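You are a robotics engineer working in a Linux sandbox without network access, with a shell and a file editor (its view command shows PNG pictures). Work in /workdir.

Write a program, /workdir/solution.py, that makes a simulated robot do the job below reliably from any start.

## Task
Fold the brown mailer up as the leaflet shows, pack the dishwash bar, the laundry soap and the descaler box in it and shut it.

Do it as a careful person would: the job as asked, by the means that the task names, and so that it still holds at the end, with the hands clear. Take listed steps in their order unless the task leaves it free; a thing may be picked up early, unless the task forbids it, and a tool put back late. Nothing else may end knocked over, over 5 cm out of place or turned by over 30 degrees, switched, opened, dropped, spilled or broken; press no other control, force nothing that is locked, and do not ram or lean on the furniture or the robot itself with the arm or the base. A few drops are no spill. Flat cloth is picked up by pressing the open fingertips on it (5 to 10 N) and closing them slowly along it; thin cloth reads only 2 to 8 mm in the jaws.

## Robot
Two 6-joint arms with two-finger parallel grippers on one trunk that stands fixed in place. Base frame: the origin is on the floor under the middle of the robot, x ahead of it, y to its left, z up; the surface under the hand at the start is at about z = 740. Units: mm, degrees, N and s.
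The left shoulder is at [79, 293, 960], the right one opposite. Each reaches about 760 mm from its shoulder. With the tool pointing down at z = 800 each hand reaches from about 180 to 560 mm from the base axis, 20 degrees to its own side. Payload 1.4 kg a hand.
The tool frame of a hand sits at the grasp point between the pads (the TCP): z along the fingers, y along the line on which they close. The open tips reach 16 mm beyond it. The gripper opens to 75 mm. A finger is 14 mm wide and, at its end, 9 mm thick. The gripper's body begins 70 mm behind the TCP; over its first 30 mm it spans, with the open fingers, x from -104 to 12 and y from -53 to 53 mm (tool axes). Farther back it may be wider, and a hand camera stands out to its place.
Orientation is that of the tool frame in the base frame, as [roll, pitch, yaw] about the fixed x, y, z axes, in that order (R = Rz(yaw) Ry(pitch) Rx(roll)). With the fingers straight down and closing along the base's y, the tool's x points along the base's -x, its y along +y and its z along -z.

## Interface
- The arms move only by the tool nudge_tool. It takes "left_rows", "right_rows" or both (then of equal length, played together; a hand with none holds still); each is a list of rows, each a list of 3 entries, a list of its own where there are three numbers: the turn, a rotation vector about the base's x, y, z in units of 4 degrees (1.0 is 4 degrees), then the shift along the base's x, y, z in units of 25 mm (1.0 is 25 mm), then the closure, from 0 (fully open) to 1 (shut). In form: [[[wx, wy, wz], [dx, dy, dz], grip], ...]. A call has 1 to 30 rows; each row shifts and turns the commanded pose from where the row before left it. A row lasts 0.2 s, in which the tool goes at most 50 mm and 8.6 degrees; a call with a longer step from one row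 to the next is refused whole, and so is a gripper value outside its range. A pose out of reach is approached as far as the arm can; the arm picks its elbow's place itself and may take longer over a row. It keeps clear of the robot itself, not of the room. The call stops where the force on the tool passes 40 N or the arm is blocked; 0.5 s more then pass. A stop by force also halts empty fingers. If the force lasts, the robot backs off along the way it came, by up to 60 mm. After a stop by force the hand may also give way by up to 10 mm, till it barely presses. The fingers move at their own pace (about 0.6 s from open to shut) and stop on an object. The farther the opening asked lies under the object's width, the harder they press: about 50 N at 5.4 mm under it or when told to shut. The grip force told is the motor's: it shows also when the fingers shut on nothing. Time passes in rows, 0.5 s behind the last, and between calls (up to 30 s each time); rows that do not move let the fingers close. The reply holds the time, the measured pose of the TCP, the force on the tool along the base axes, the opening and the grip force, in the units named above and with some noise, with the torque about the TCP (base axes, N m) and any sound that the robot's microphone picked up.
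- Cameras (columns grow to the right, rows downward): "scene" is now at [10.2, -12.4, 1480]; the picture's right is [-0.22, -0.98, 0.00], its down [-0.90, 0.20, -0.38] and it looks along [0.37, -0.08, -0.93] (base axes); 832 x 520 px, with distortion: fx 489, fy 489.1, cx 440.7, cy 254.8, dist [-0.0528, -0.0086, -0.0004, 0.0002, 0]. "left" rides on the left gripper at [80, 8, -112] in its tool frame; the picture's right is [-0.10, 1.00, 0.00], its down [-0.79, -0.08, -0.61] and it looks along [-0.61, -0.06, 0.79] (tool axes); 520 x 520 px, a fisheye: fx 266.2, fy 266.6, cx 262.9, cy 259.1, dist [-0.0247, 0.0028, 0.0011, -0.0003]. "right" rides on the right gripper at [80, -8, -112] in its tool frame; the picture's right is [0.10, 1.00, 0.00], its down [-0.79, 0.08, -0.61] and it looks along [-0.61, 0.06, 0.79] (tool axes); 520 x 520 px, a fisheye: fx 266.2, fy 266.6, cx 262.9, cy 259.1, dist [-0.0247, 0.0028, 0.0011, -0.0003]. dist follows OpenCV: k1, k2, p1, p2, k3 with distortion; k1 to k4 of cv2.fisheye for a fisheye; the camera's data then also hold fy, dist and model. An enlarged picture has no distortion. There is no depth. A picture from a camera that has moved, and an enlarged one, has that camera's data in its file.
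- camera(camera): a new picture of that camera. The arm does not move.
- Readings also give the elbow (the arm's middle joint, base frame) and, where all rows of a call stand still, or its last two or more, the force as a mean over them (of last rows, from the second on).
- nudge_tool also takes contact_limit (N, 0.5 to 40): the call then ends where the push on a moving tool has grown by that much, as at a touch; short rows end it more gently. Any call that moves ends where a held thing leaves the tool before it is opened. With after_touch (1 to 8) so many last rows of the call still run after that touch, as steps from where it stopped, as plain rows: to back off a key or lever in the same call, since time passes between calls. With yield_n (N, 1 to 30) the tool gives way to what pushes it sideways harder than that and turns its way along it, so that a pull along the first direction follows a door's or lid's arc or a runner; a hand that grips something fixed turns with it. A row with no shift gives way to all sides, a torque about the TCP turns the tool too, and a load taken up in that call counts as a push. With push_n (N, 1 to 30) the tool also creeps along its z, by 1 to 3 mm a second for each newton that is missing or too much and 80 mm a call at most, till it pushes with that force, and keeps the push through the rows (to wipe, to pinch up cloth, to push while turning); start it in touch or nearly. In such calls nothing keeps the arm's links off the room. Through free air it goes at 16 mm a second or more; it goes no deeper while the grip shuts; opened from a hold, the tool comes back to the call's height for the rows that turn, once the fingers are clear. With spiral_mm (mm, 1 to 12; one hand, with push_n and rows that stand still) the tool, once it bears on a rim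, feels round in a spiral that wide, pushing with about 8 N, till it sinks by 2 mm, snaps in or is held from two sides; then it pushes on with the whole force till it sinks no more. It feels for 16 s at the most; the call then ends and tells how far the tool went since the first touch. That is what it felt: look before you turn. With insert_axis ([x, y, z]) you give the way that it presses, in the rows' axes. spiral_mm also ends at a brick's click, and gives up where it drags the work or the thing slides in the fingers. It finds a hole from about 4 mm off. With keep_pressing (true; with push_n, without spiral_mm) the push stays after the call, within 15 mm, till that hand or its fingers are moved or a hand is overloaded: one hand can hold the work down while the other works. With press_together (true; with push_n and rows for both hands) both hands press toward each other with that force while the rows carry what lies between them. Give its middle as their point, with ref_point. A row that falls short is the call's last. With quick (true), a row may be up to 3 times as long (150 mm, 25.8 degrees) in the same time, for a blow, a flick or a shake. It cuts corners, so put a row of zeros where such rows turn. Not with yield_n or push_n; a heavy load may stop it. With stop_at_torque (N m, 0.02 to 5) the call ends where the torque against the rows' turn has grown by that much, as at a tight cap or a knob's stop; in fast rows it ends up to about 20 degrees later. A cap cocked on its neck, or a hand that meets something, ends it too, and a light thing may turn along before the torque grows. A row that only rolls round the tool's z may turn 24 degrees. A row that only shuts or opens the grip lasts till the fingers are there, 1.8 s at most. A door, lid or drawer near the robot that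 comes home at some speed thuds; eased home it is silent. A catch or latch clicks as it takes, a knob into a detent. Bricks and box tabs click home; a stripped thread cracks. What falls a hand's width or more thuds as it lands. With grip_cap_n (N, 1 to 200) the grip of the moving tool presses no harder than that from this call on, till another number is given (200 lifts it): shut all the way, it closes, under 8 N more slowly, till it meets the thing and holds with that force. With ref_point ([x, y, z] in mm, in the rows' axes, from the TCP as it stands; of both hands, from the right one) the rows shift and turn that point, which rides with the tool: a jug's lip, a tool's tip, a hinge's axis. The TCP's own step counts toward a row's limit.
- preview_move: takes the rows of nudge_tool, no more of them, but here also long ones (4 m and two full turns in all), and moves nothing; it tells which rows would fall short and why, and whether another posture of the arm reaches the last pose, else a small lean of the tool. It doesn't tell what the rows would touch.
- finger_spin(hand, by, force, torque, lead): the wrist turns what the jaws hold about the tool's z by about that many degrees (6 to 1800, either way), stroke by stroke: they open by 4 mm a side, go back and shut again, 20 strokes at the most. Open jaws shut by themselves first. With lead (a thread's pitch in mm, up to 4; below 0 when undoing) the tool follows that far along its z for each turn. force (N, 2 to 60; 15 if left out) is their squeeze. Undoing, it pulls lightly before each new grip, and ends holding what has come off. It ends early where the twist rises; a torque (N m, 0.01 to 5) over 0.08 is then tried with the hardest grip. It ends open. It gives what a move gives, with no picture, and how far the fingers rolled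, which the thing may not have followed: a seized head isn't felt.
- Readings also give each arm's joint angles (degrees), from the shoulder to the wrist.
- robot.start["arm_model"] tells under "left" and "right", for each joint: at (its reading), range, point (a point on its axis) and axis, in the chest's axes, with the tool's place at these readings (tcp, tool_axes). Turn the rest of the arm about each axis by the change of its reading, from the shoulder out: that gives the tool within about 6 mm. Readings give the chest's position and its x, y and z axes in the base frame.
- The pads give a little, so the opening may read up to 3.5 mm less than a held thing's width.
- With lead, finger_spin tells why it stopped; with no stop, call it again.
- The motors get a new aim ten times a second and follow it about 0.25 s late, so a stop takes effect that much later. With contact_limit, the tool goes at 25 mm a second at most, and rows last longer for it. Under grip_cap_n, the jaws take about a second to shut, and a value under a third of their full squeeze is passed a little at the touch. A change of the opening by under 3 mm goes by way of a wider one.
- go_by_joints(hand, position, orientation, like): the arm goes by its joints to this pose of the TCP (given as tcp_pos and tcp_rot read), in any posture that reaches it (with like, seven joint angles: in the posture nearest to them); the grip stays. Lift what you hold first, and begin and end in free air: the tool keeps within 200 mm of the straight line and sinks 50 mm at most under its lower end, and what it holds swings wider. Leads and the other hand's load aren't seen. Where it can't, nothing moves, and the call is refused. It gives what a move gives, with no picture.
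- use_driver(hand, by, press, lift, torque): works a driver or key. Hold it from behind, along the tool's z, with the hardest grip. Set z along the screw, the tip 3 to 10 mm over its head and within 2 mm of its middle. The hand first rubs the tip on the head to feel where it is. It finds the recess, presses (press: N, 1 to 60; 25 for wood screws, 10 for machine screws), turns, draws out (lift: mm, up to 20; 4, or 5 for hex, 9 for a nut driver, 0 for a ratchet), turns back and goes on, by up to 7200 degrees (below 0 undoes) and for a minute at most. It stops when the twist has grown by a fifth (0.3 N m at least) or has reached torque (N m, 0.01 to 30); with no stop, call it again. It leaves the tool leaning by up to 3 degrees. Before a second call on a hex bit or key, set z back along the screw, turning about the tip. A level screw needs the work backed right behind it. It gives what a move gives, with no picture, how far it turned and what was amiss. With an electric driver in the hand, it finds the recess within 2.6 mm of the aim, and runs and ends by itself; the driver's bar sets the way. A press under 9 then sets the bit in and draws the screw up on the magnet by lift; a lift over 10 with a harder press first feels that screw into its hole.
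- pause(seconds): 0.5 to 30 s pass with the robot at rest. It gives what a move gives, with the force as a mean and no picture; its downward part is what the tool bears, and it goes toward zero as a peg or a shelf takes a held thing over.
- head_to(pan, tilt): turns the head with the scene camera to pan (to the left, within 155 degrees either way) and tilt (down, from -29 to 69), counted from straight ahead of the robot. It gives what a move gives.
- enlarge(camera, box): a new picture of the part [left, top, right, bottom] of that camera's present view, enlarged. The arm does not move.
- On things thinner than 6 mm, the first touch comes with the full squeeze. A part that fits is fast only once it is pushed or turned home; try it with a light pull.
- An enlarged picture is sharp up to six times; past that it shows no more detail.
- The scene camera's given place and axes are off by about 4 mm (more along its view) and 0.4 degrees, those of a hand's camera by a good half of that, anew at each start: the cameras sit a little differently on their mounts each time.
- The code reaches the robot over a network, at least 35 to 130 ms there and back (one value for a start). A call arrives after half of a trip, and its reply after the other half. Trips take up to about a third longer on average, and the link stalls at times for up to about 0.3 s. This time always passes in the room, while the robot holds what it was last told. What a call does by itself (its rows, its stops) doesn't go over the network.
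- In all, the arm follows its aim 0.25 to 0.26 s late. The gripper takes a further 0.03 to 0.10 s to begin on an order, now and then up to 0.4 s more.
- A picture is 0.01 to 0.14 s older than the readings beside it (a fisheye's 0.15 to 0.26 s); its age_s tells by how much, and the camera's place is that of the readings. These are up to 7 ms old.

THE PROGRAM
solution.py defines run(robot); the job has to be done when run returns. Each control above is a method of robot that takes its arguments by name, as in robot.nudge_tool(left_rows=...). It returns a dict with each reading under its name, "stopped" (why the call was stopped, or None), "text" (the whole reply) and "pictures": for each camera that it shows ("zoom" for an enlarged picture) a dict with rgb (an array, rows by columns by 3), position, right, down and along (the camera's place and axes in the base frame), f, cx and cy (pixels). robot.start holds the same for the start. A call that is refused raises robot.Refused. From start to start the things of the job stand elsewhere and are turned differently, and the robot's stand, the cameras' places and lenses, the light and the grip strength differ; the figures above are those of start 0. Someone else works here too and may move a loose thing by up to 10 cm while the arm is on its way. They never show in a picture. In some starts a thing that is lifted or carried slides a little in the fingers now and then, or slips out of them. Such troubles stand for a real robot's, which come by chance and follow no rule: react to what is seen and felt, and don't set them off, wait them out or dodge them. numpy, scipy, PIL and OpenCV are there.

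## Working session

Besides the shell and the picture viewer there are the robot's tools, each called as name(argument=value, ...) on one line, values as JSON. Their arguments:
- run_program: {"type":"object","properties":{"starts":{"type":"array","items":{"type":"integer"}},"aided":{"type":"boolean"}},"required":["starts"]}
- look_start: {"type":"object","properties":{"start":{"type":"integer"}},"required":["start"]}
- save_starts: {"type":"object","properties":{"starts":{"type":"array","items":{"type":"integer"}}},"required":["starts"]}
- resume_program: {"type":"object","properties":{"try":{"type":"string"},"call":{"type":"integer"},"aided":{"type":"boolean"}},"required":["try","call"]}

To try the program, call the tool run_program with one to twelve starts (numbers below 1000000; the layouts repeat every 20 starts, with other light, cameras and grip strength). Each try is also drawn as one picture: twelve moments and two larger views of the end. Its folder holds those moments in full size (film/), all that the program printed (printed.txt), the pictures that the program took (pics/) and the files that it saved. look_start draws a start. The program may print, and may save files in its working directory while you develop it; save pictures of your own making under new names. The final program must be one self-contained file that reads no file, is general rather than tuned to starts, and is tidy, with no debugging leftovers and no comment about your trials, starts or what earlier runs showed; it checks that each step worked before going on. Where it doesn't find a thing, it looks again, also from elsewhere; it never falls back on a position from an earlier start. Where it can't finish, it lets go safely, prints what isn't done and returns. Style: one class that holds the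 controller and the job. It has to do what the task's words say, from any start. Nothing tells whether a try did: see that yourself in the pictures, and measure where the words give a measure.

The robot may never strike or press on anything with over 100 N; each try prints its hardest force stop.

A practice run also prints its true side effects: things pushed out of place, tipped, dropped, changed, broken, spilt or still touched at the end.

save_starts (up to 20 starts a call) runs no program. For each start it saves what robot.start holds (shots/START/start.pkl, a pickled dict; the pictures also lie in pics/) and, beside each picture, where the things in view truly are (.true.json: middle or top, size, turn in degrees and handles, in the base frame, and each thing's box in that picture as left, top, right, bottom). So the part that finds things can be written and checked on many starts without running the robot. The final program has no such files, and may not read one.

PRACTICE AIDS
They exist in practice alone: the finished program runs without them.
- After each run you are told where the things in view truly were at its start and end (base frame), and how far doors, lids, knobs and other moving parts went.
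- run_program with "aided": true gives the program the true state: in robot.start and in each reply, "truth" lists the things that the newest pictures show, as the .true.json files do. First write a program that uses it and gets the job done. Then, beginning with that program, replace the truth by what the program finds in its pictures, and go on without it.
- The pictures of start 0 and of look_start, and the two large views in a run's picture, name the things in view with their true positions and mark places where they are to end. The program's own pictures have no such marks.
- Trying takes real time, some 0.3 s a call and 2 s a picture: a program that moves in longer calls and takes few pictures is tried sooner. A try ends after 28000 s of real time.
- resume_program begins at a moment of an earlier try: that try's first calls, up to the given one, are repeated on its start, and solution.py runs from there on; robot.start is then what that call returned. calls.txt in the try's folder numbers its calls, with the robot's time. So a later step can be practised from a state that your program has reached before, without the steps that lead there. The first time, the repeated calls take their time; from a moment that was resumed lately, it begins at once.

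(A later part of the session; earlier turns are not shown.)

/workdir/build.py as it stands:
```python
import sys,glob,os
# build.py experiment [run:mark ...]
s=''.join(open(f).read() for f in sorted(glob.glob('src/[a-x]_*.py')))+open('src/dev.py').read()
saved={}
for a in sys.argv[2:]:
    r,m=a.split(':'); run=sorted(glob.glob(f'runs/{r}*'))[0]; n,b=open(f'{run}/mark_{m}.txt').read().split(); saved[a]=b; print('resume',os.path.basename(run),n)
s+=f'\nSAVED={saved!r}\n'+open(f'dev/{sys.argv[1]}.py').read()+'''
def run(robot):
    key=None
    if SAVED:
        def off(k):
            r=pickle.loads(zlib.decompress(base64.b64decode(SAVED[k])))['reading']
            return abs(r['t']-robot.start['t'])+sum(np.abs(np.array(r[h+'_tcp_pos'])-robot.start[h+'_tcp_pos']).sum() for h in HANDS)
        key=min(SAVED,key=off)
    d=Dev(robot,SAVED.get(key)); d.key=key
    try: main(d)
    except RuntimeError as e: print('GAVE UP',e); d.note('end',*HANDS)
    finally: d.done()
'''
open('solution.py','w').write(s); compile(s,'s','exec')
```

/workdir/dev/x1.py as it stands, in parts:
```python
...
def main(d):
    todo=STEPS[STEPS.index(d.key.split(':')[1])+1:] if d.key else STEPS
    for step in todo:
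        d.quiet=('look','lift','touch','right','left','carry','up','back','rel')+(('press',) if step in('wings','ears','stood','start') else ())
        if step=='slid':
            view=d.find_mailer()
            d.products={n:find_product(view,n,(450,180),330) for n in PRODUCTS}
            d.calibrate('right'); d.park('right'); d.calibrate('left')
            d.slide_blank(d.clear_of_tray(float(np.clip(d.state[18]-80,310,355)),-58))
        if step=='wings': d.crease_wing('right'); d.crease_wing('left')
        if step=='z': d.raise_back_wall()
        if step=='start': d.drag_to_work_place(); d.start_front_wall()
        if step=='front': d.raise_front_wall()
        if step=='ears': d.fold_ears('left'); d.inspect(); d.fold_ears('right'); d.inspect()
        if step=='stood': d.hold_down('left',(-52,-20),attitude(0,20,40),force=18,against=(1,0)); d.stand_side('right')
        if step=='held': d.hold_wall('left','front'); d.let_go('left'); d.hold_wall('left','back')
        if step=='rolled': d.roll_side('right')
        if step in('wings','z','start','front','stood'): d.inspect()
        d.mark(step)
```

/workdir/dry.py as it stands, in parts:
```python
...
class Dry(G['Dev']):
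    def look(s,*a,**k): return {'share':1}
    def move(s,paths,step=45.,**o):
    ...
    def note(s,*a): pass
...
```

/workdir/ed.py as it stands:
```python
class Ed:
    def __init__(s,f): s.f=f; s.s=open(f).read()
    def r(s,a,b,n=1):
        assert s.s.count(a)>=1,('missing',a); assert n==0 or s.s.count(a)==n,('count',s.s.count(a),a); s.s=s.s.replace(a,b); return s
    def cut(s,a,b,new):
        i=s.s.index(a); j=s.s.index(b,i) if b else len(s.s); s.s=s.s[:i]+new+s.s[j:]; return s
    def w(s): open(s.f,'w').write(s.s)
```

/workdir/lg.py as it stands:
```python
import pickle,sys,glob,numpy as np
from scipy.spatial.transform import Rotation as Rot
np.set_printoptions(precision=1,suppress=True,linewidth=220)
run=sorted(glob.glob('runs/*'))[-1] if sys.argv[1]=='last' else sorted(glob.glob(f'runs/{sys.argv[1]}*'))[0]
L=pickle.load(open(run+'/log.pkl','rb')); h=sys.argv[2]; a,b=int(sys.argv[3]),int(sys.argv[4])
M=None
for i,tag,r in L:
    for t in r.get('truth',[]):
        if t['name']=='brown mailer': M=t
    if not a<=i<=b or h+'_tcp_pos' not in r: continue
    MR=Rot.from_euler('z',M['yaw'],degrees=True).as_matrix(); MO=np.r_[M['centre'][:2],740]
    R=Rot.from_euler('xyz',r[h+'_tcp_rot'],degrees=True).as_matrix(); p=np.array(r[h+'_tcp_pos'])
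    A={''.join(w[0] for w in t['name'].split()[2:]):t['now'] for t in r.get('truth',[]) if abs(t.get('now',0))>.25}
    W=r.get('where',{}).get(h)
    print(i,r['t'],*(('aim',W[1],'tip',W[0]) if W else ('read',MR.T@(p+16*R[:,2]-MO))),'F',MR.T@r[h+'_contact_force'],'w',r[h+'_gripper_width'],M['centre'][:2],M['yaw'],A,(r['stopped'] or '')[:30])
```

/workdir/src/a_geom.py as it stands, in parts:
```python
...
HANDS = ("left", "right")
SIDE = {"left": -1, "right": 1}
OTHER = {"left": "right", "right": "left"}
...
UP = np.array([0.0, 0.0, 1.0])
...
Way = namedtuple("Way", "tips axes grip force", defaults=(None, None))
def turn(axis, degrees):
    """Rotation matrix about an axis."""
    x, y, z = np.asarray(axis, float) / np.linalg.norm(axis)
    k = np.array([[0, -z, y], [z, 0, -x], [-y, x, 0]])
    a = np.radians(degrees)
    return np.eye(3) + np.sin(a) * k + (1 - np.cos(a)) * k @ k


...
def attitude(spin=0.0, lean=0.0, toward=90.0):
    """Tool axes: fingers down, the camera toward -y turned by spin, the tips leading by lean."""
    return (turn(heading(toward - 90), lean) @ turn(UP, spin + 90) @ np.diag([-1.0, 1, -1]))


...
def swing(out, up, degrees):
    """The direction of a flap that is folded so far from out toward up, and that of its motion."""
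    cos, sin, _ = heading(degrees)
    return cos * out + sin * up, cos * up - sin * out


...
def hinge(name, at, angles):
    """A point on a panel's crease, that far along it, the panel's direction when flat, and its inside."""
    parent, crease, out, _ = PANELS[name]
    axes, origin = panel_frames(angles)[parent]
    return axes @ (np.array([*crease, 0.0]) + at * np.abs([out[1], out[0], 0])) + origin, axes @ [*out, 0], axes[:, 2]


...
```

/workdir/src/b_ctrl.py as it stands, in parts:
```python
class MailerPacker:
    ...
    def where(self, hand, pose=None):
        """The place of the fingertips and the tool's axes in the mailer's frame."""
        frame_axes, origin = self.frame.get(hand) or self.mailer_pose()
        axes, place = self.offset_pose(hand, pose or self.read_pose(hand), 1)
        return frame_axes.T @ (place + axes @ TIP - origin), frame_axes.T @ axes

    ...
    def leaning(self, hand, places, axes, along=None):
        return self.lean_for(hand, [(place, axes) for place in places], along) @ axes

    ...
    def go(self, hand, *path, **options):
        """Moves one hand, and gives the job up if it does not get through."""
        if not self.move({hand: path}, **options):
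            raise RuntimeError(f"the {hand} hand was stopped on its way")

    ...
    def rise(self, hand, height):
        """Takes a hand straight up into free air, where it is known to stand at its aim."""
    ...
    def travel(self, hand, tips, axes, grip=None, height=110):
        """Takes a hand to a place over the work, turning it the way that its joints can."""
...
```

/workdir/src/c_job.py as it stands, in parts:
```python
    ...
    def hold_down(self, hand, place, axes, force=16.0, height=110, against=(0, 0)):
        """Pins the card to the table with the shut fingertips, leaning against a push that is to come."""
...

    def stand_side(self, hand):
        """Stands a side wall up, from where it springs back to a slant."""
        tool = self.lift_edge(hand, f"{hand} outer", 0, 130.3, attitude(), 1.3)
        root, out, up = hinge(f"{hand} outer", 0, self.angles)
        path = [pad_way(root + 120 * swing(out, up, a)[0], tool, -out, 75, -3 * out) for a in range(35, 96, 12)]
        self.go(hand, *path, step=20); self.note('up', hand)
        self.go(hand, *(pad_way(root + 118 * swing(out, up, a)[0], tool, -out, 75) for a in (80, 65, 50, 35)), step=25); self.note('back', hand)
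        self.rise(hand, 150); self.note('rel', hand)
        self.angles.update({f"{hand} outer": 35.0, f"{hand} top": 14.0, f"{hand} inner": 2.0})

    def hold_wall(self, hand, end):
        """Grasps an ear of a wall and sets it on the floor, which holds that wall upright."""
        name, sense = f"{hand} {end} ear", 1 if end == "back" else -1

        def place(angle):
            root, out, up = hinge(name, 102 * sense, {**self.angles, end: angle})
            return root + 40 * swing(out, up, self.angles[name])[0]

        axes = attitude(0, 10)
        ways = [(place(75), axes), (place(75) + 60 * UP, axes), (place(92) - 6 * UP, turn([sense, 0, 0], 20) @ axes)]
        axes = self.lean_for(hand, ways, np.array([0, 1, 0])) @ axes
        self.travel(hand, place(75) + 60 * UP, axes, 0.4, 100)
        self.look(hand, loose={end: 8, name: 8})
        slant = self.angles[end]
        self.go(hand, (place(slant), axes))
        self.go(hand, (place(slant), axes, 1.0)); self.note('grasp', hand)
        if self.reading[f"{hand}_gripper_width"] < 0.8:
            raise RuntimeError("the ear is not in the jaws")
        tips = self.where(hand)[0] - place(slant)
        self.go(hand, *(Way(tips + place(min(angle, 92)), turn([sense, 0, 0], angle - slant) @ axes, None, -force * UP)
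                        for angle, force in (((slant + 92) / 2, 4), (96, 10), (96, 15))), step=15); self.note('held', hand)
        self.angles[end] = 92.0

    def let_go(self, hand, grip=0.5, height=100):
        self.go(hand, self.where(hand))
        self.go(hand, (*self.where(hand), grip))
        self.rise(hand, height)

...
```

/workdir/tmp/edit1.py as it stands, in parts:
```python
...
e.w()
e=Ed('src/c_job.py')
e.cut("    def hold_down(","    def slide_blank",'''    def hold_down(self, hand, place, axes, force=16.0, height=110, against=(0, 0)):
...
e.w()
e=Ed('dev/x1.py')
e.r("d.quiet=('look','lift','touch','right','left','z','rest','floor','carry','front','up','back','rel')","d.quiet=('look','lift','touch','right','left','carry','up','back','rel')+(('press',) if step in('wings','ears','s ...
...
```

```bash
cd /workdir; python3 lg.py 086 right 221 246 | sed -E "s/'(lfe|lbe|llw|rlw|lwt|low|liw|l|bw|fw|rbe|rfe)': -?[0-9.]+,? ?//g; s/\[367.0, -153.0\] -104.0//"
```

```text
221 335.4 aim [208.   0.  -2.] tip [207.3   0.8   0.9] F [-1.3 -0.5  7.7] w 74.6 [368.0, -152.0] -104.0 {} 
222 337.1 aim [176.6   2.3   2. ] tip [197.4   0.5   1.8] F [8.1 1.3 1.8] w 74.9 [368.0, -152.0] -104.0 {} 
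223 338.3 aim [167.7   1.2  49.6] tip [186.6   0.4  47.6] F [6.2 0.8 0.1] w 74.9 [368.0, -152.0] -104.0 {'riw': 13.5, 'rwt': 14.0, 'row': 7.0, } 
224 339.4 aim [208.   -0.   47.6] tip [208.7   1.3  47.7] F [0.  1.2 0.4] w 74.4 [368.0, -152.0] -104.0 {'riw': -0.7, 'rwt': -0.6, 'row': 0.7, } 
225 342.1 aim [176.6   2.3   2. ] tip [197.7   0.7   2.3] F [6.7 1.3 1.6] w 75.1 [368.0, -152.0] -104.0 {'riw': -0.7, 'rwt': -0.6, 'row': 0.6, } 
226 343.3 aim [162.1   1.6  62.1] tip [165.3   1.7  63.5] F [ 0.1  0.1 -0.6] w 74.4 [368.0, -152.0] -104.0 {} 
227 344.4 aim [186.8  -0.   90. ] tip [186.    0.4  91. ] F [-0.2 -1.  -0.7] w 74.4 [368.0, -152.0] -104.0 {} 
228 345.4 aim [208.   -0.   49.9] tip [207.9   1.5  52.5] F [-0.  -0.2  1.4] w 74.4 [368.0, -152.0] -104.0 {} 
230 346.7 aim [208.   0.   8.] tip [207.3   0.9  11.7] F [ 2.1 -0.7  1.2] w 74.4 [367.0, -152.0] -104.0 {} 
231 347.5 aim [208.  -0.  -3.] tip [207.1  -0.6   1.5] F [ 1.8 -0.6 10.3] w 74.3 [367.0, -152.0] -104.0 {'rwt': 0.4, } 
232 349.4 aim [174.9   2.7   2.2] tip [197.5   0.2   2.4] F [8.8 0.  2.6] w 75.1 [368.0, -152.0] -104.0 {'riw': 0.3, 'rwt': 0.6, } 
233 350.7 aim [160.6   2.1  62.3] tip [163.9   2.2  63.3] F [ 0.8  0.7 -2.2] w 74.7 [368.0, -152.0] -104.0 {'rwt': -0.6, 'row': 0.6, 'riw': -0.6, } 
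234 351.7 aim [186.8  -0.   90.7] tip [186.6   0.4  92.2] F [-0.6 -0.1 -1.3] w 74.7 [368.0, -152.0] -104.0 {'rwt': -0.6, 'riw': -0.6, 'row': 0.6} 
235 352.8 aim [208.1   0.   53.5] tip [208.4   0.9  55.7] F [ 0.5 -1.9  1.7] w 74.7 [367.0, -152.0] -104.0 {'riw': -0.6, 'rwt': -0.6, 'row': 0.6, } 
237 354.0 aim [208.1  -0.   10. ] tip [208.8   1.   10.9] F [-0.1 -0.1  1. ] w 74.7 [367.0, -152.0] -104.0 {'riw': -0.6, 'rwt': -0.6, 'row': 0.6, } 
238 354.9 aim [208.1   0.   -1. ] tip [208.8  -0.7   1.7] F [-0.9 -0.2  8.7] w 74.6 [367.0, -152.0] -104.0 {'riw': -0.6, 'rwt': -0.6, 'row': 0.6, } 
239 356.8 aim [174.2   1.7   3.8] tip [197.8  -0.4   2.9] F [8.7 1.  5.8] w 75.1 [368.0, -152.0] -104.0 {'riw': -0.6, 'rwt': -0.6, 'row': 0.6, } 
240 358.0 aim [159.6   1.3  64. ] tip [165.    0.9  62.8] F [ 0.2  0.7 -0.7] w 74.5 [368.0, -152.0] -104.0 {'rwt': -0.6, 'row': 0.6, 'riw': -0.6, } 
241 359.1 aim [186.8  -0.   90.8] tip [187.3   0.4  90.9] F [-0.2  0.8 -1.4] w 74.5 [368.0, -152.0] -104.0 {'rwt': -0.6, 'riw': -0.6, 'row': 0.6} 
242 360.2 aim [208.   -0.   50.7] tip [208.2   0.2  52.8] F [-0.7  0.8  1.7] w 74.5 [368.0, -152.0] -104.0 {'riw': -0.6, 'rwt': -0.6, 'row': 0.6, } 
244 361.4 aim [208.   0.   9.] tip [208.3   0.8  11.8] F [-0.7  0.3  1.7] w 74.5 [368.0, -152.0] -104.0 {'riw': -0.6, 'rwt': -0.6, 'row': 0.6, } 
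245 362.3 aim [208.   0.  -2.] tip [207.4   0.3   1.2] F [0.2 0.3 3.6] w 74.5 [368.0, -152.0] -104.0 {} 
246 364.1 aim [172.6   2.2   2.9] tip [197.    0.3   1.6] F [9.  1.5 1.6] w 75.1 [368.0, -152.0] -104.0 {} 
```

```bash
cd /workdir; python3 - <<'E'
from ed import Ed
e=Ed('src/c_job.py')
e.cut("    def stand_side(","    def hold_wall(",'''    def grasp(self, hand, tips, axes, what):
        """Lowers the open fingers over card and shuts them; gives the place of their tips."""
        self.go(hand, (tips, axes))
        self.go(hand, (tips, axes, 1.0)); self.note('grasp', hand)
        if self.reading[f"{hand}_gripper_width"] < 0.8:
            raise RuntimeError(f"the {what} is not in the jaws")
        return self.where(hand)[0]

    def stand_side(self, hand):
        """Tips the mailer by its front wall, to get a finger under a side flap, and bends that up."""
        holder, s = OTHER[hand], SIDE[hand]
        root, out, up = hinge(f"{hand} outer", -25, self.angles)
        wedge = attitude(0, 25, 90 + 90 * s)
        self.travel(hand, root + 150 * out + 70 * UP, wedge, 1.0)
        front, back = hinge("front", -60 * s, {})[0], hinge("back", -60 * s, {})[0]

        def hold(angle):
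            return front + 44 * swing(np.array([0, -1, 0]), UP, angle)[0]

        axes = self.leaning(holder, [hold(80), hold(80) + 60 * UP], attitude(90 * s * SIDE[holder] * -s, 20, 90 - 90 * s))
        self.travel(holder, hold(80) + 55 * UP, axes, 0.4)
        self.look(holder, loose={"front": 6})
        slant = self.angles["front"]
        tips = self.grasp(holder, hold(slant), axes, "front wall")
        tilt, upright = turn([1, 0, 0], -13), turn([1, 0, 0], slant - 92)
        self.go(holder, (back + tilt @ (tips - back), tilt @ axes), step=20); self.note('tilt', holder)
        self.go(hand, (root + 150 * out + 4 * UP, wedge), (root + 122 * out + 4 * UP, wedge), step=25); self.note('under', hand)

        def way(angle, force=1.0):
            direction, onward = swing(out, up, angle)
            return Way(root + 118 * direction, wedge, 1.0, force * onward)

        self.move({holder: [(tips, axes), Way(front + upright @ (tips - front), upright @ axes, None, np.array([0, 2, -12]))],
                   hand: [way(10), way(20)]}, step=20); self.note('set', *HANDS)
        self.go(hand, *map(way, (35, 50, 65, 80)), step=25); self.note('up', *HANDS)
        self.go(hand, *(way(angle, 0) for angle in (60, 40, 25)), (root + 150 * out + 50 * UP, wedge), step=25)
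        self.rise(hand, 130)
        self.let_go(holder); self.note('rel', hand)
        self.angles.update({f"{hand} outer": 35.0, f"{hand} top": 5.0, f"{hand} inner": 2.0, "front": 84.0})

''')
e.r("attitude(90 * s * SIDE[holder] * -s, 20, 90 - 90 * s)","attitude(-90 * s, 20, 90 - 90 * s)")
e.cut("        self.go(hand, (place(slant), axes))","        self.go(hand, *(Way(tips + place(min",'''        tips = self.grasp(hand, place(slant), axes, name) - place(slant)
''')
e.w()
Ed('dev/x1.py').r("d.hold_down('left',(-52,-20),attitude(0,20,40),force=18,against=(1,0)); ","").r("d.hold_wall('left','front'); d.let_go('left'); ","").r("'carry','up','back','rel')","'carry')").w()
E
python3 build.py x1 086_start14:ears && python3 dry.py 30
```

```text
resume 086_start14 213
dry 086_start14:ears
   DRY reach {'left': ('row', 1, array([324., -75., 960.]), array([ 49.,  54.,  28.,  88.,  64., -51.]), np.float64(94.2))} ['inspect', 'park']
  mark stood 347.6
  mark held 355.2
  mark rolled 372.4
```

```bash
cd /workdir && wc -l src/*.py dev/*.py *.py && cat src/a_geom.py
```

```text
   391 src/a_geom.py
   350 src/b_ctrl.py
   399 src/c_job.py
    78 src/dev.py
   161 dev/base.py
    25 dev/e1.py
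    29 dev/e2.py
    24 dev/e3.py
    18 dev/e4.py
    22 dev/e5.py
    11 dev/e6.py
    19 dev/e7.py
    26 dev/lib1.py
    37 dev/lib2.py
    20 dev/x1.py
    26 dev/x10.py
     5 dev/x11.py
     8 dev/x2.py
    26 dev/x3.py
     8 dev/x4.py
    23 dev/x5.py
    14 dev/x6.py
    50 dev/x7.py
    15 dev/x8.py
     6 dev/x9.py
    20 build.py
    22 cal.py
    21 cal2.py
    45 coll.py
    59 dry.py
     7 ed.py
    28 kin.py
    15 lg.py
    22 mont.py
    35 plan.py
  1252 solution.py
     8 t_find.py
    25 tipcal.py
    31 tools.py
    30 tv.py
    97 vis.py
  3508 total
"""Folds a roll-end mailer, packs three products in it and shuts it.

Lengths are in mm and angles in degrees. The mailer's frame has its origin on the table under
the middle of the floor panel, x to the right, y toward the lid and z up.
"""
import re
from collections import namedtuple

import cv2
import numpy as np
from scipy.ndimage import map_coordinates
from scipy.spatial.transform import Rotation

HANDS = ("left", "right")
SIDE = {"left": -1, "right": 1}
OTHER = {"left": "right", "right": "left"}
TABLE_Z = 740.0
WORK_PLACE = (362.0, -100.0)                  # x and yaw at which the hands reach the front wall and the sides
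TIP = np.array([0.0, 0.0, 16.0])             # end of the fingers in the tool frame
TIP_CORNER = np.array([6.5, 0.0, 14.0])      # the corner of it that the hand's camera sees
JOINTS = [0, 1, 3, 4, 5, 6]                  # the entries of a joint reading that move
STIFFNESS = np.array([340, 400, 400, 14, 14, 13.0])   # of the joints, N m / rad
UP = np.array([0.0, 0.0, 1.0])
# Each product's length and width, the colour channel that rules its pack, and its place across the box.
PRODUCTS = {"descaler box": (70, 50, 0, 58), "dishwash bar": (75, 48, 1, -58), "laundry soap": (80, 45, 2, 0)}
RULING = ((1, 1.9, 1.9), (1.2, 1, 1.55), (1.75, 1.15, 1))   # by how much it exceeds red, green and blue

# A point on a hand's way. Without a grip the fingers keep theirs; the force is what the tips exert.
Way = namedtuple("Way", "tips axes grip force", defaults=(None, None))


def turn(axis, degrees):
    """Rotation matrix about an axis."""
    x, y, z = np.asarray(axis, float) / np.linalg.norm(axis)
    k = np.array([[0, -z, y], [z, 0, -x], [-y, x, 0]])
    a = np.radians(degrees)
    return np.eye(3) + np.sin(a) * k + (1 - np.cos(a)) * k @ k


def turn_vector(matrix):
    """Rotation vector of a matrix, in degrees."""
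    return Rotation.from_matrix(matrix).as_rotvec(degrees=True)


def turn_by(vector):
    return Rotation.from_rotvec(vector, degrees=True).as_matrix()


def heading(degrees):
    a = np.radians(degrees)
    return np.array([np.cos(a), np.sin(a), 0.0])


def attitude(spin=0.0, lean=0.0, toward=90.0):
    """Tool axes: fingers down, the camera toward -y turned by spin, the tips leading by lean."""
    return (turn(heading(toward - 90), lean) @ turn(UP, spin + 90) @ np.diag([-1.0, 1, -1]))


def pad_way(point, axes, facing, opening, force=None):
    """The Way that puts the tip of the pad that faces a direction at a point."""
    across = axes[:, 1] * np.sign(axes[:, 1] @ facing)
    return Way(point + across * opening / 2, axes, 1 - opening / 75, force)


def swing(out, up, degrees):
    """The direction of a flap that is folded so far from out toward up, and that of its motion."""
    cos, sin, _ = heading(degrees)
    return cos * out + sin * up, cos * up - sin * out


def blank_panels():
    """The die cut: name -> (parent, point on the crease, outward direction, outline)."""
    corner = [(70 + 22 * np.cos(a), 292.5 + 22 * np.sin(a)) for a in np.linspace(0, np.pi / 2, 5)]
    panels = {
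        "floor": (None, None, None, [(-108.2, -66.5), (108.2, -66.5), (108.2, 66.5), (-108.2, 66.5)]),
        "front": ("floor", (0, -66.5), (0, -1),
                  [(-105, -66.5), (-105, -128.8), (-11, -128.8), (-7.8, -121), (0, -117.8),
                   (7.8, -121), (11, -128.8), (105, -128.8), (105, -66.5)]),
        "back": ("floor", (0, 66.5), (0, 1), [(-105, 66.5), (105, 66.5), (105, 129.5), (-105, 129.5)]),
        "lid": ("back", (0, 129.5), (0, 1), [(-97, 129.5), (97, 129.5), (97, 258.5), (-97, 258.5)]),
        "tuck": ("lid", (0, 258.5), (0, 1),
                 [(92, 258.5)] + corner + [(-x, y) for x, y in corner[::-1]] + [(-92, 258.5)]),
    }
    ear = [(105, 69.5), (163, 69.5), (167, 73), (167, 110.5), (142, 123.5), (105, 127)]
    wing = [(97, 250), (150, 232), (150, 185), (141, 169), (132, 156), (123, 145), (115, 138),
            (107, 133.5), (97, 131)]
    inner = [(177.8, 63.5), (238.5, 60.5), (238.5, 48), (241.5, 47), (241.5, 22), (238.5, 21)]
    for hand, s in SIDE.items():
        for name, parent, crease, outline in (
                ("back ear", "back", 105, ear),
                ("front ear", "front", 105, [(x, -y) for x, y in ear]),
                ("wing", "lid", 97, wing),
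                ("outer", "floor", 108.2, [(108.2, -67.5), (171.3, -67.5), (171.3, 67.5), (108.2, 67.5)]),
                ("top", f"{hand} outer", 171.3, [(171.3, -63.5), (177.8, -63.5), (177.8, 63.5), (171.3, 63.5)]),
                ("inner", f"{hand} top", 177.8, inner + [(x, -y) for x, y in inner[::-1]])):
            panels[f"{hand} {name}"] = (parent, (s * crease, 0), (s, 0), [(s * x, y) for x, y in outline])
    return panels


def rim_of(outline, step=5.0):
    """An outline as a fine polygon, with sample points on it and their anticlockwise tangents."""
    a = np.c_[np.array(outline, float), np.zeros(len(outline))]
    b = np.roll(a, -1, 0)
    sense = np.sign(np.cross(a, b)[:, 2].sum())
    polygon, points, tangents = [], [], []
    for p, q in zip(a, b):
        length = np.linalg.norm(q - p)
        n = max(1, round(length / step))
        polygon += [p + (q - p) * k / n for k in range(n)]
        if length > 7:
            points += [p + (q - p) * (k + 0.5) / n for k in range(n)]
            tangents += [sense * (q - p) / length] * n
    return np.array(polygon), np.array(points).reshape(-1, 3), np.array(tangents).reshape(-1, 3)


PANELS = blank_panels()
RIMS = {name: rim_of(panel[3]) for name, panel in PANELS.items()}
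DIE = np.full((700, 700), -1.0)              # the number of the panel at each mm of the flat die cut
for number, (rim, _, _) in enumerate(RIMS.values()):
    cv2.fillPoly(DIE, [np.round(rim[:, :2] + 350).astype(np.int32)], number)


def panel_at(points):
    u, v = np.clip(np.nan_to_num(points[:, :2]) + 350.5, 0, 699).astype(int).T
    return DIE[v, u]


def panel_frames(angles):
    """For each panel, the turn and shift from the flat die cut into the mailer's frame."""
    frames = {"floor": (np.eye(3), 1.5 * UP)}
    for name, (parent, crease, out, _) in list(PANELS.items())[1:]:
        fold = turn([out[1], -out[0], 0], angles.get(name, 0.0))
        crease = np.array([*crease, 0.0])
        axes, origin = frames[parent]
        frames[name] = (axes @ fold, origin + axes @ (crease - fold @ crease))
    return frames


def hinge(name, at, angles):
    """A point on a panel's crease, that far along it, the panel's direction when flat, and its inside."""
    parent, crease, out, _ = PANELS[name]
    axes, origin = panel_frames(angles)[parent]
    return axes @ (np.array([*crease, 0.0]) + at * np.abs([out[1], out[0], 0])) + origin, axes @ [*out, 0], axes[:, 2]


def hangs_on(name, ancestor):
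    return name is not None and (name == ancestor or hangs_on(PANELS[name][0], ancestor))


def project(view, points):
    """Pixels of points that are given in the base frame."""
    x, y, z = np.moveaxis((np.asarray(points) - view["position"]) @ view["axes"], -1, 0)
    k = view.get("dist")
    if view.get("model") == "fisheye":
        r = np.hypot(x, y) + 1e-9
        a = np.arctan2(r, z)
        scale = a * (1 + k[0] * a**2 + k[1] * a**4 + k[2] * a**6 + k[3] * a**8) / r
        x, y = x * scale, y * scale
    else:
        x, y = x / z, y / z
        if k is not None:
            r2 = np.minimum(x * x + y * y, 2.0)
            scale = 1 + k[0] * r2 + k[1] * r2**2 + k[4] * r2**3
            x, y = (x * scale + 2 * k[2] * x * y + k[3] * (r2 + 2 * x * x),
                    y * scale + k[2] * (r2 + 2 * y * y) + 2 * k[3] * x * y)
    return np.stack([view["cx"] + view["f"] * x, view["cy"] + view.get("fy", view["f"]) * y], -1)


def rays(view, pixels):
    """Unit directions in the base frame through these pixels."""
    pixels = np.asarray(pixels, float).reshape(-1, 1, 2)
    matrix = np.array([[view["f"], 0, view["cx"]], [0, view.get("fy", view["f"]), view["cy"]], [0, 0, 1]])
    undistort = cv2.fisheye.undistortPoints if view.get("model") == "fisheye" else cv2.undistortPoints
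    xy = undistort(pixels, matrix, np.array(view.get("dist", np.zeros(5)), float))[:, 0]
    d = np.c_[xy, np.ones(len(xy))] @ view["axes"].T
    return d / np.linalg.norm(d, axis=1)[:, None]


def sample(image, pixels):
    return map_coordinates(image, [pixels[..., 1], pixels[..., 0]], order=1, mode="nearest")


def as_view(picture):
    """A picture with its camera's axes as a matrix and the maps in which edges are looked for."""
    view = {k: v for k, v in picture.items() if v is not None}
    view["position"] = np.array(picture["position"], float)
    view["axes"] = Rotation.from_matrix(
        np.array([picture["right"], picture["down"], picture["along"]], float).T).as_matrix()
    smooth = cv2.GaussianBlur(np.asarray(picture["rgb"], np.float32), (0, 0), 0.7) + 4
    view["light"] = smooth.mean(2)
    view["brown"] = np.log(smooth[..., 0] / smooth[..., 2])
    view["red"] = np.log(smooth[..., 0] / smooth[..., 1])
    view["busy"] = cv2.GaussianBlur(np.hypot(*np.gradient(np.log(view["light"]))), (0, 0), 1.2)
    view["black"] = 1.0 * ((view["light"] < 0.3 * np.percentile(view["light"], 80)) & (view["brown"] < 0.5))
    return view


def card_behind(frames, eye, points):
    """How far behind each point, seen from the eye, the nearest card lies; all in the mailer's frame."""
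    nearest = np.full(len(points), np.inf)
    for number, (axes, origin) in enumerate(frames.values()):
        start, ray = (eye - origin) @ axes, (points - eye) @ axes
        share = -start[2] / np.where(np.abs(ray[:, 2]) > 1e-6, ray[:, 2], 1e-6)
        hit = (share > 0) & (panel_at(start + share[:, None] * ray) == number)
        nearest[hit] = np.minimum(nearest, share)[hit]
    return (nearest - 1) * np.linalg.norm(points - eye, axis=1)


def visible_edges(view, pose, angles):
    """Points on the edges of the mailer that this view would show.

    Gives their places in the base frame, their outward normals in the picture, their panels, and
    which of them lie on the mailer's outline rather than before more card.
    """
    frames, eye = panel_frames(angles), (view["position"] - pose[1]) @ pose[0]
    parts = []
    for name, (axes, origin) in frames.items():
        parent, crease, out, _ = PANELS[name]
        _, rim, along = RIMS[name]
        folded = (np.abs((rim[:, :2] - crease) @ out) < 0.1) & (abs(angles.get(name, 0)) > 40) if parent else False
        parts.append((rim @ axes.T + origin, along @ axes.T, np.tile(axes[:, 2], (len(rim), 1)),
                      [name] * len(rim), np.broadcast_to(folded, len(rim))))
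    points, tangents, normals, names, folded = map(np.concatenate, zip(*parts))
    distance = np.linalg.norm(points - eye, axis=1)[:, None]
    out = np.cross(tangents, points - eye) / distance
    slant = np.linalg.norm(out, axis=1)[:, None] + 1e-9
    out *= np.sign((out * np.cross(tangents, normals)).sum(1))[:, None] / slant
    outer = points + 1.5 * normals * np.sign((out * normals).sum(1))[:, None]
    behind = np.min([card_behind(frames, eye, outer + out * pixels * distance / view["f"]) for pixels in (3, 6)], 0)
    free = np.isinf(behind)
    shown = (free | (behind > 14) | folded) & (card_behind(frames, eye, points) > -5) & (slant[:, 0] > 0.3)
    points = np.where(free[:, None], outer, points) @ pose[0].T + pose[1]
    pixels = project(view, points)
    along = project(view, points + tangents @ pose[0].T) - pixels
    across = np.c_[along[:, 1], -along[:, 0]] / (np.linalg.norm(along, axis=1)[:, None] + 1e-9)
    across *= np.sign(((project(view, points + out @ pose[0].T) - pixels) * across).sum(1))[:, None]
    shown &= ((pixels > 8) & (pixels < np.array(view["light"].shape[::-1]) - 9)).all(1)
    return points[shown], across[shown], names[shown], free[shown]


def inner_edges(view, pixels, normals, reach):
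    """How far along each normal an edge with card on both sides lies, and whether one does within reach."""
    steps = np.arange(-reach - 5, reach + 5.1, 0.5)
    line = pixels[:, None] + normals[:, None] * steps[None, :, None]
    along = np.c_[normals[:, 1], -normals[:, 0]][:, None]
    busy = sum(sample(view["busy"], line + shift * along) for shift in (-2.5, 0, 2.5)) / 3
    card = sample(view["brown"], line) > 0.7 * np.median(sample(view["brown"], pixels))
    at = np.arange(10, len(steps) - 10)
    ridge = busy[:, at] - np.maximum(busy[:, at - 8], busy[:, at + 8])
    ridge = np.where(card[:, at - 10] & card[:, at + 10] & (busy[:, at] >= np.maximum(busy[:, at - 1], busy[:, at + 1])), ridge, 0)
    best = (np.minimum(ridge, 0.05) * (1 - 0.3 * np.abs(steps[at]) / reach)).argmax(1)
    return steps[at[best]], ridge[np.arange(len(line)), best] > 0.014


def card_edges(view, pixels, normals, reach):
    """How far along each normal the card ends, and whether it does so within reach."""
    steps = np.arange(-reach - 4, reach + 4.1, 0.5)
    line = pixels[:, None] + normals[:, None] * steps[None, :, None]
    brown, red, light, black = (sample(view[key], line) for key in ("brown", "red", "light", "black"))
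    total = np.c_[np.zeros(len(line)), np.cumsum(brown, 1)]
    at = np.arange(8, len(steps) - 8)
    drop = (total[:, at] - total[:, at - 6] - total[:, at + 7] + total[:, at + 1]) / 6
    plain = (light[:, at + 6] > 0.4 * light[:, at - 6]) & (black[:, at - 6] + black[:, at + 6] < 0.5)
    drop = np.where(plain & (brown[:, at + 6] > -0.15) & (red[:, at - 6] < 0.8 * brown[:, at - 6]), drop, 0)
    best = (np.minimum(drop, 0.5) * (1 - 0.3 * np.abs(steps[at]) / reach)).argmax(1)
    row, column = np.arange(len(line))[:, None], at[best][:, None]
    inside = brown[row, column - np.arange(5, 8)].mean(1, keepdims=True)
    outside = brown[row, column + np.arange(5, 8)].mean(1, keepdims=True)
    share = np.clip((brown[row, column + np.arange(-4, 5)] - outside) / np.maximum(inside - outside, 0.05), 0, 1)
    return steps[at[best]] + (share.sum(1) - 4.5) / 2, drop[row[:, 0], best] > 0.13


def fit_outline(view, pose, angles, pivot, spread, loose, reaches):
    """Fits the mailer's outline to a view.

    The unknowns are a shift and a turn about the pivot, with the prior covariance spread, and
    the creases in loose (name -> standard deviation).
    """
    prior = np.diag(np.r_[np.zeros(6), [1 / s**2 for s in loose.values()]])
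    prior[:6, :6] = np.linalg.inv(spread)
    x = np.zeros(len(prior))
    fit = {"found": 0, "share": 0.0}
    for reach in reaches:
        rotation = turn_by(x[3:6])
        now = (rotation @ pose[0], rotation @ (pose[1] - pivot) + pivot + x[:3])
        bent = {**angles, **{name: angles.get(name, 0) + a for name, a in zip(loose, x[6:])}}
        points, normals, names, free = visible_edges(view, now, bent)
        pixels = project(view, points)
        lit = sample(view["black"], pixels + 4 * normals) + sample(view["black"], pixels - 4 * normals) < 0.5
        if lit.sum() < 12:
            return {"found": 0, "share": 0.0}
        offset, seen = np.where(free, card_edges(view, pixels, normals, reach), inner_edges(view, pixels, normals, reach))
        tolerance = np.where(free, 1, 1.7)
        slope = np.stack([((project(view, points + 0.1 * e) - pixels) * normals).sum(1) * 10 for e in np.eye(3)], 1)
        columns = [slope, np.radians(np.cross(points - pivot - x[:3], slope))]
        frames = panel_frames(bent)
        for name in loose:
            _, crease, out, _ = PANELS[name]
            axes, origin = now[0] @ frames[name][0], now[0] @ frames[name][1] + now[1]
            sweep = np.cross(axes @ [out[1], -out[0], 0], points - origin - axes @ [*crease, 0])
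            moved = np.isin(names, [n for n in PANELS if hangs_on(n, name)])
            columns.append(np.radians((sweep * slope).sum(1) * moved)[:, None])
        jacobian, step = np.hstack(columns), np.zeros(len(x))
        for k in range(1, 7):
            miss = jacobian @ step - offset
            weight = 0.25 * seen / tolerance**2 / (1 + (miss / np.maximum(0.8 * tolerance, reach * 0.62**k))**2)**2
            information = jacobian.T @ (jacobian * weight[:, None]) + prior
            step -= np.linalg.solve(information, jacobian.T @ (weight * miss) + prior @ (x + step))
        x += step
        good = (seen > 0) & (np.abs(jacobian @ step - offset) < 1.5 * tolerance)
        fit = {"pose": now, "angles": bent, "change": x[:6], "spread": np.linalg.inv(information)[:6, :6],
               "found": int(good.sum()), "share": (good & lit).sum() / lit.sum(),
               "names": names, "good": good, "lit": lit, "pixels": pixels + normals * offset[:, None]}
    return fit


def search_outline(view, pose, angles, span, twist):
    """The place on the table, within span and twist of a pose, that suits a view best."""
    points, normals, _, free = visible_edges(view, pose, angles)
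    points, normals = points[free], normals[free]
    rim = (points - pose[1]) @ pose[0]
    ahead = rays(view, project(view, points) + 8 * normals) - rays(view, project(view, points))
    ahead = ahead / np.linalg.norm(ahead, axis=1)[:, None] @ pose[0]
    keep = slice(None, None, max(1, len(rim) // 120))
    rim, ahead = rim[keep], ahead[keep]
    usable = (view["light"] > 0.3 * np.percentile(view["light"], 80)) & (view["brown"] > 0) & (view["red"] < 0.6)
    brown = cv2.GaussianBlur(np.clip(view["brown"], 0, 1.2), (0, 0), 1.5)
    size = np.array(brown.shape[::-1])

    def at(image, places):
        u, v = np.moveaxis(np.clip(np.round(project(view, places)).astype(int), 0, size - 1), -1, 0)
        return image[v, u]

    best = pose
    for step, margin in ((16, 14), (5, 6)):
        grid = np.arange(-span, span + 1, step)
        shifts = np.array([(x, y, 0) for x in grid for y in grid])[:, None] + best[1]
        trials = []
        for angle in np.arange(-twist, twist + 0.1, step / 4):
            axes = turn(UP, angle) @ best[0]
            inside, outside = (shifts + (rim + s * margin * ahead) @ axes.T for s in (-1, 1))
            drop = np.clip(at(brown, inside) - at(brown, outside), -0.25, 0.25)
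            score = (drop * (at(usable, inside) & at(usable, outside))).mean(1)
            trials.append((score.max(), axes, shifts[score.argmax(), 0]))
        best = max(trials, key=lambda trial: trial[0])[1:]
        span, twist = 15, 5
    return best


def fingertip_pixel(view, place, direction):
    """The pixel of the dark fingertip that is expected at a place, or None."""
    centre = project(view, place)
    along = project(view, place + direction) - centre
    along /= np.linalg.norm(along)
    across = np.array([-along[1], along[0]])
    scale = view["f"] / np.linalg.norm(place - view["position"])
    steps = np.arange(-10, 10, 0.1) * scale
    patch = sample(np.asarray(view["rgb"], np.float32).max(2),
                   centre + steps[:, None, None] * along + steps[None, :, None] * across)
    dark, bright = np.percentile(patch[:15], 8), np.median(patch[-40:])
    count, labels = cv2.connectedComponents((patch < (dark + bright) / 2).astype(np.uint8))
    if count < 2 or bright < 1.8 * dark or not labels[0].any():
        return None
    finger = labels == np.bincount(labels[0][labels[0] > 0]).argmax()
    end = np.flatnonzero(finger.sum(1) >= 6).max()
    columns = np.nonzero(finger[max(end - 10, 0):end + 1])[1]
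    if end > len(steps) - 10 or np.ptp(columns) > 45:
        return None
    return centre + steps[end] * along + steps[columns].mean() * across


def find_product(view, name, centre, span, height=TABLE_Z + 12):
    """A product's middle and the heading of its long side, looked for within span of a place."""
    length, width, channel, _ = PRODUCTS[name]
    steps = np.arange(-span, span + 1.0)
    x, y = np.meshgrid(centre[0] + steps, centre[1] + steps)
    pixels = project(view, np.stack([x, y, np.full_like(x, height)], -1)).astype(np.float32)
    top = cv2.remap(np.asarray(view["rgb"]), pixels[..., 0], pixels[..., 1], cv2.INTER_LINEAR)
    top = cv2.GaussianBlur(top.astype(np.float32), (0, 0), 1.0) + 4
    mask = (top[..., [channel]] >= top * RULING[channel]).all(2).astype(np.uint8)
    mask = cv2.morphologyEx(mask, cv2.MORPH_OPEN, np.ones((3, 3)))
    mask = cv2.morphologyEx(mask, cv2.MORPH_CLOSE, cv2.getStructuringElement(cv2.MORPH_ELLIPSE, (27, 27)))
    best, least = None, 22.0
    for contour in cv2.findContours(mask, cv2.RETR_EXTERNAL, cv2.CHAIN_APPROX_SIMPLE)[0]:
        (u, v), (a, b), angle = cv2.minAreaRect(contour)
        miss = np.hypot(max(a, b) - length - 2, min(a, b) - width - 2)
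        if miss < least and cv2.contourArea(cv2.convexHull(contour)) > 0.8 * a * b:
            best, least = (np.array([centre[0] + u - span, centre[1] + v - span, height]), angle + 90 * (a < b)), miss
    return best
```

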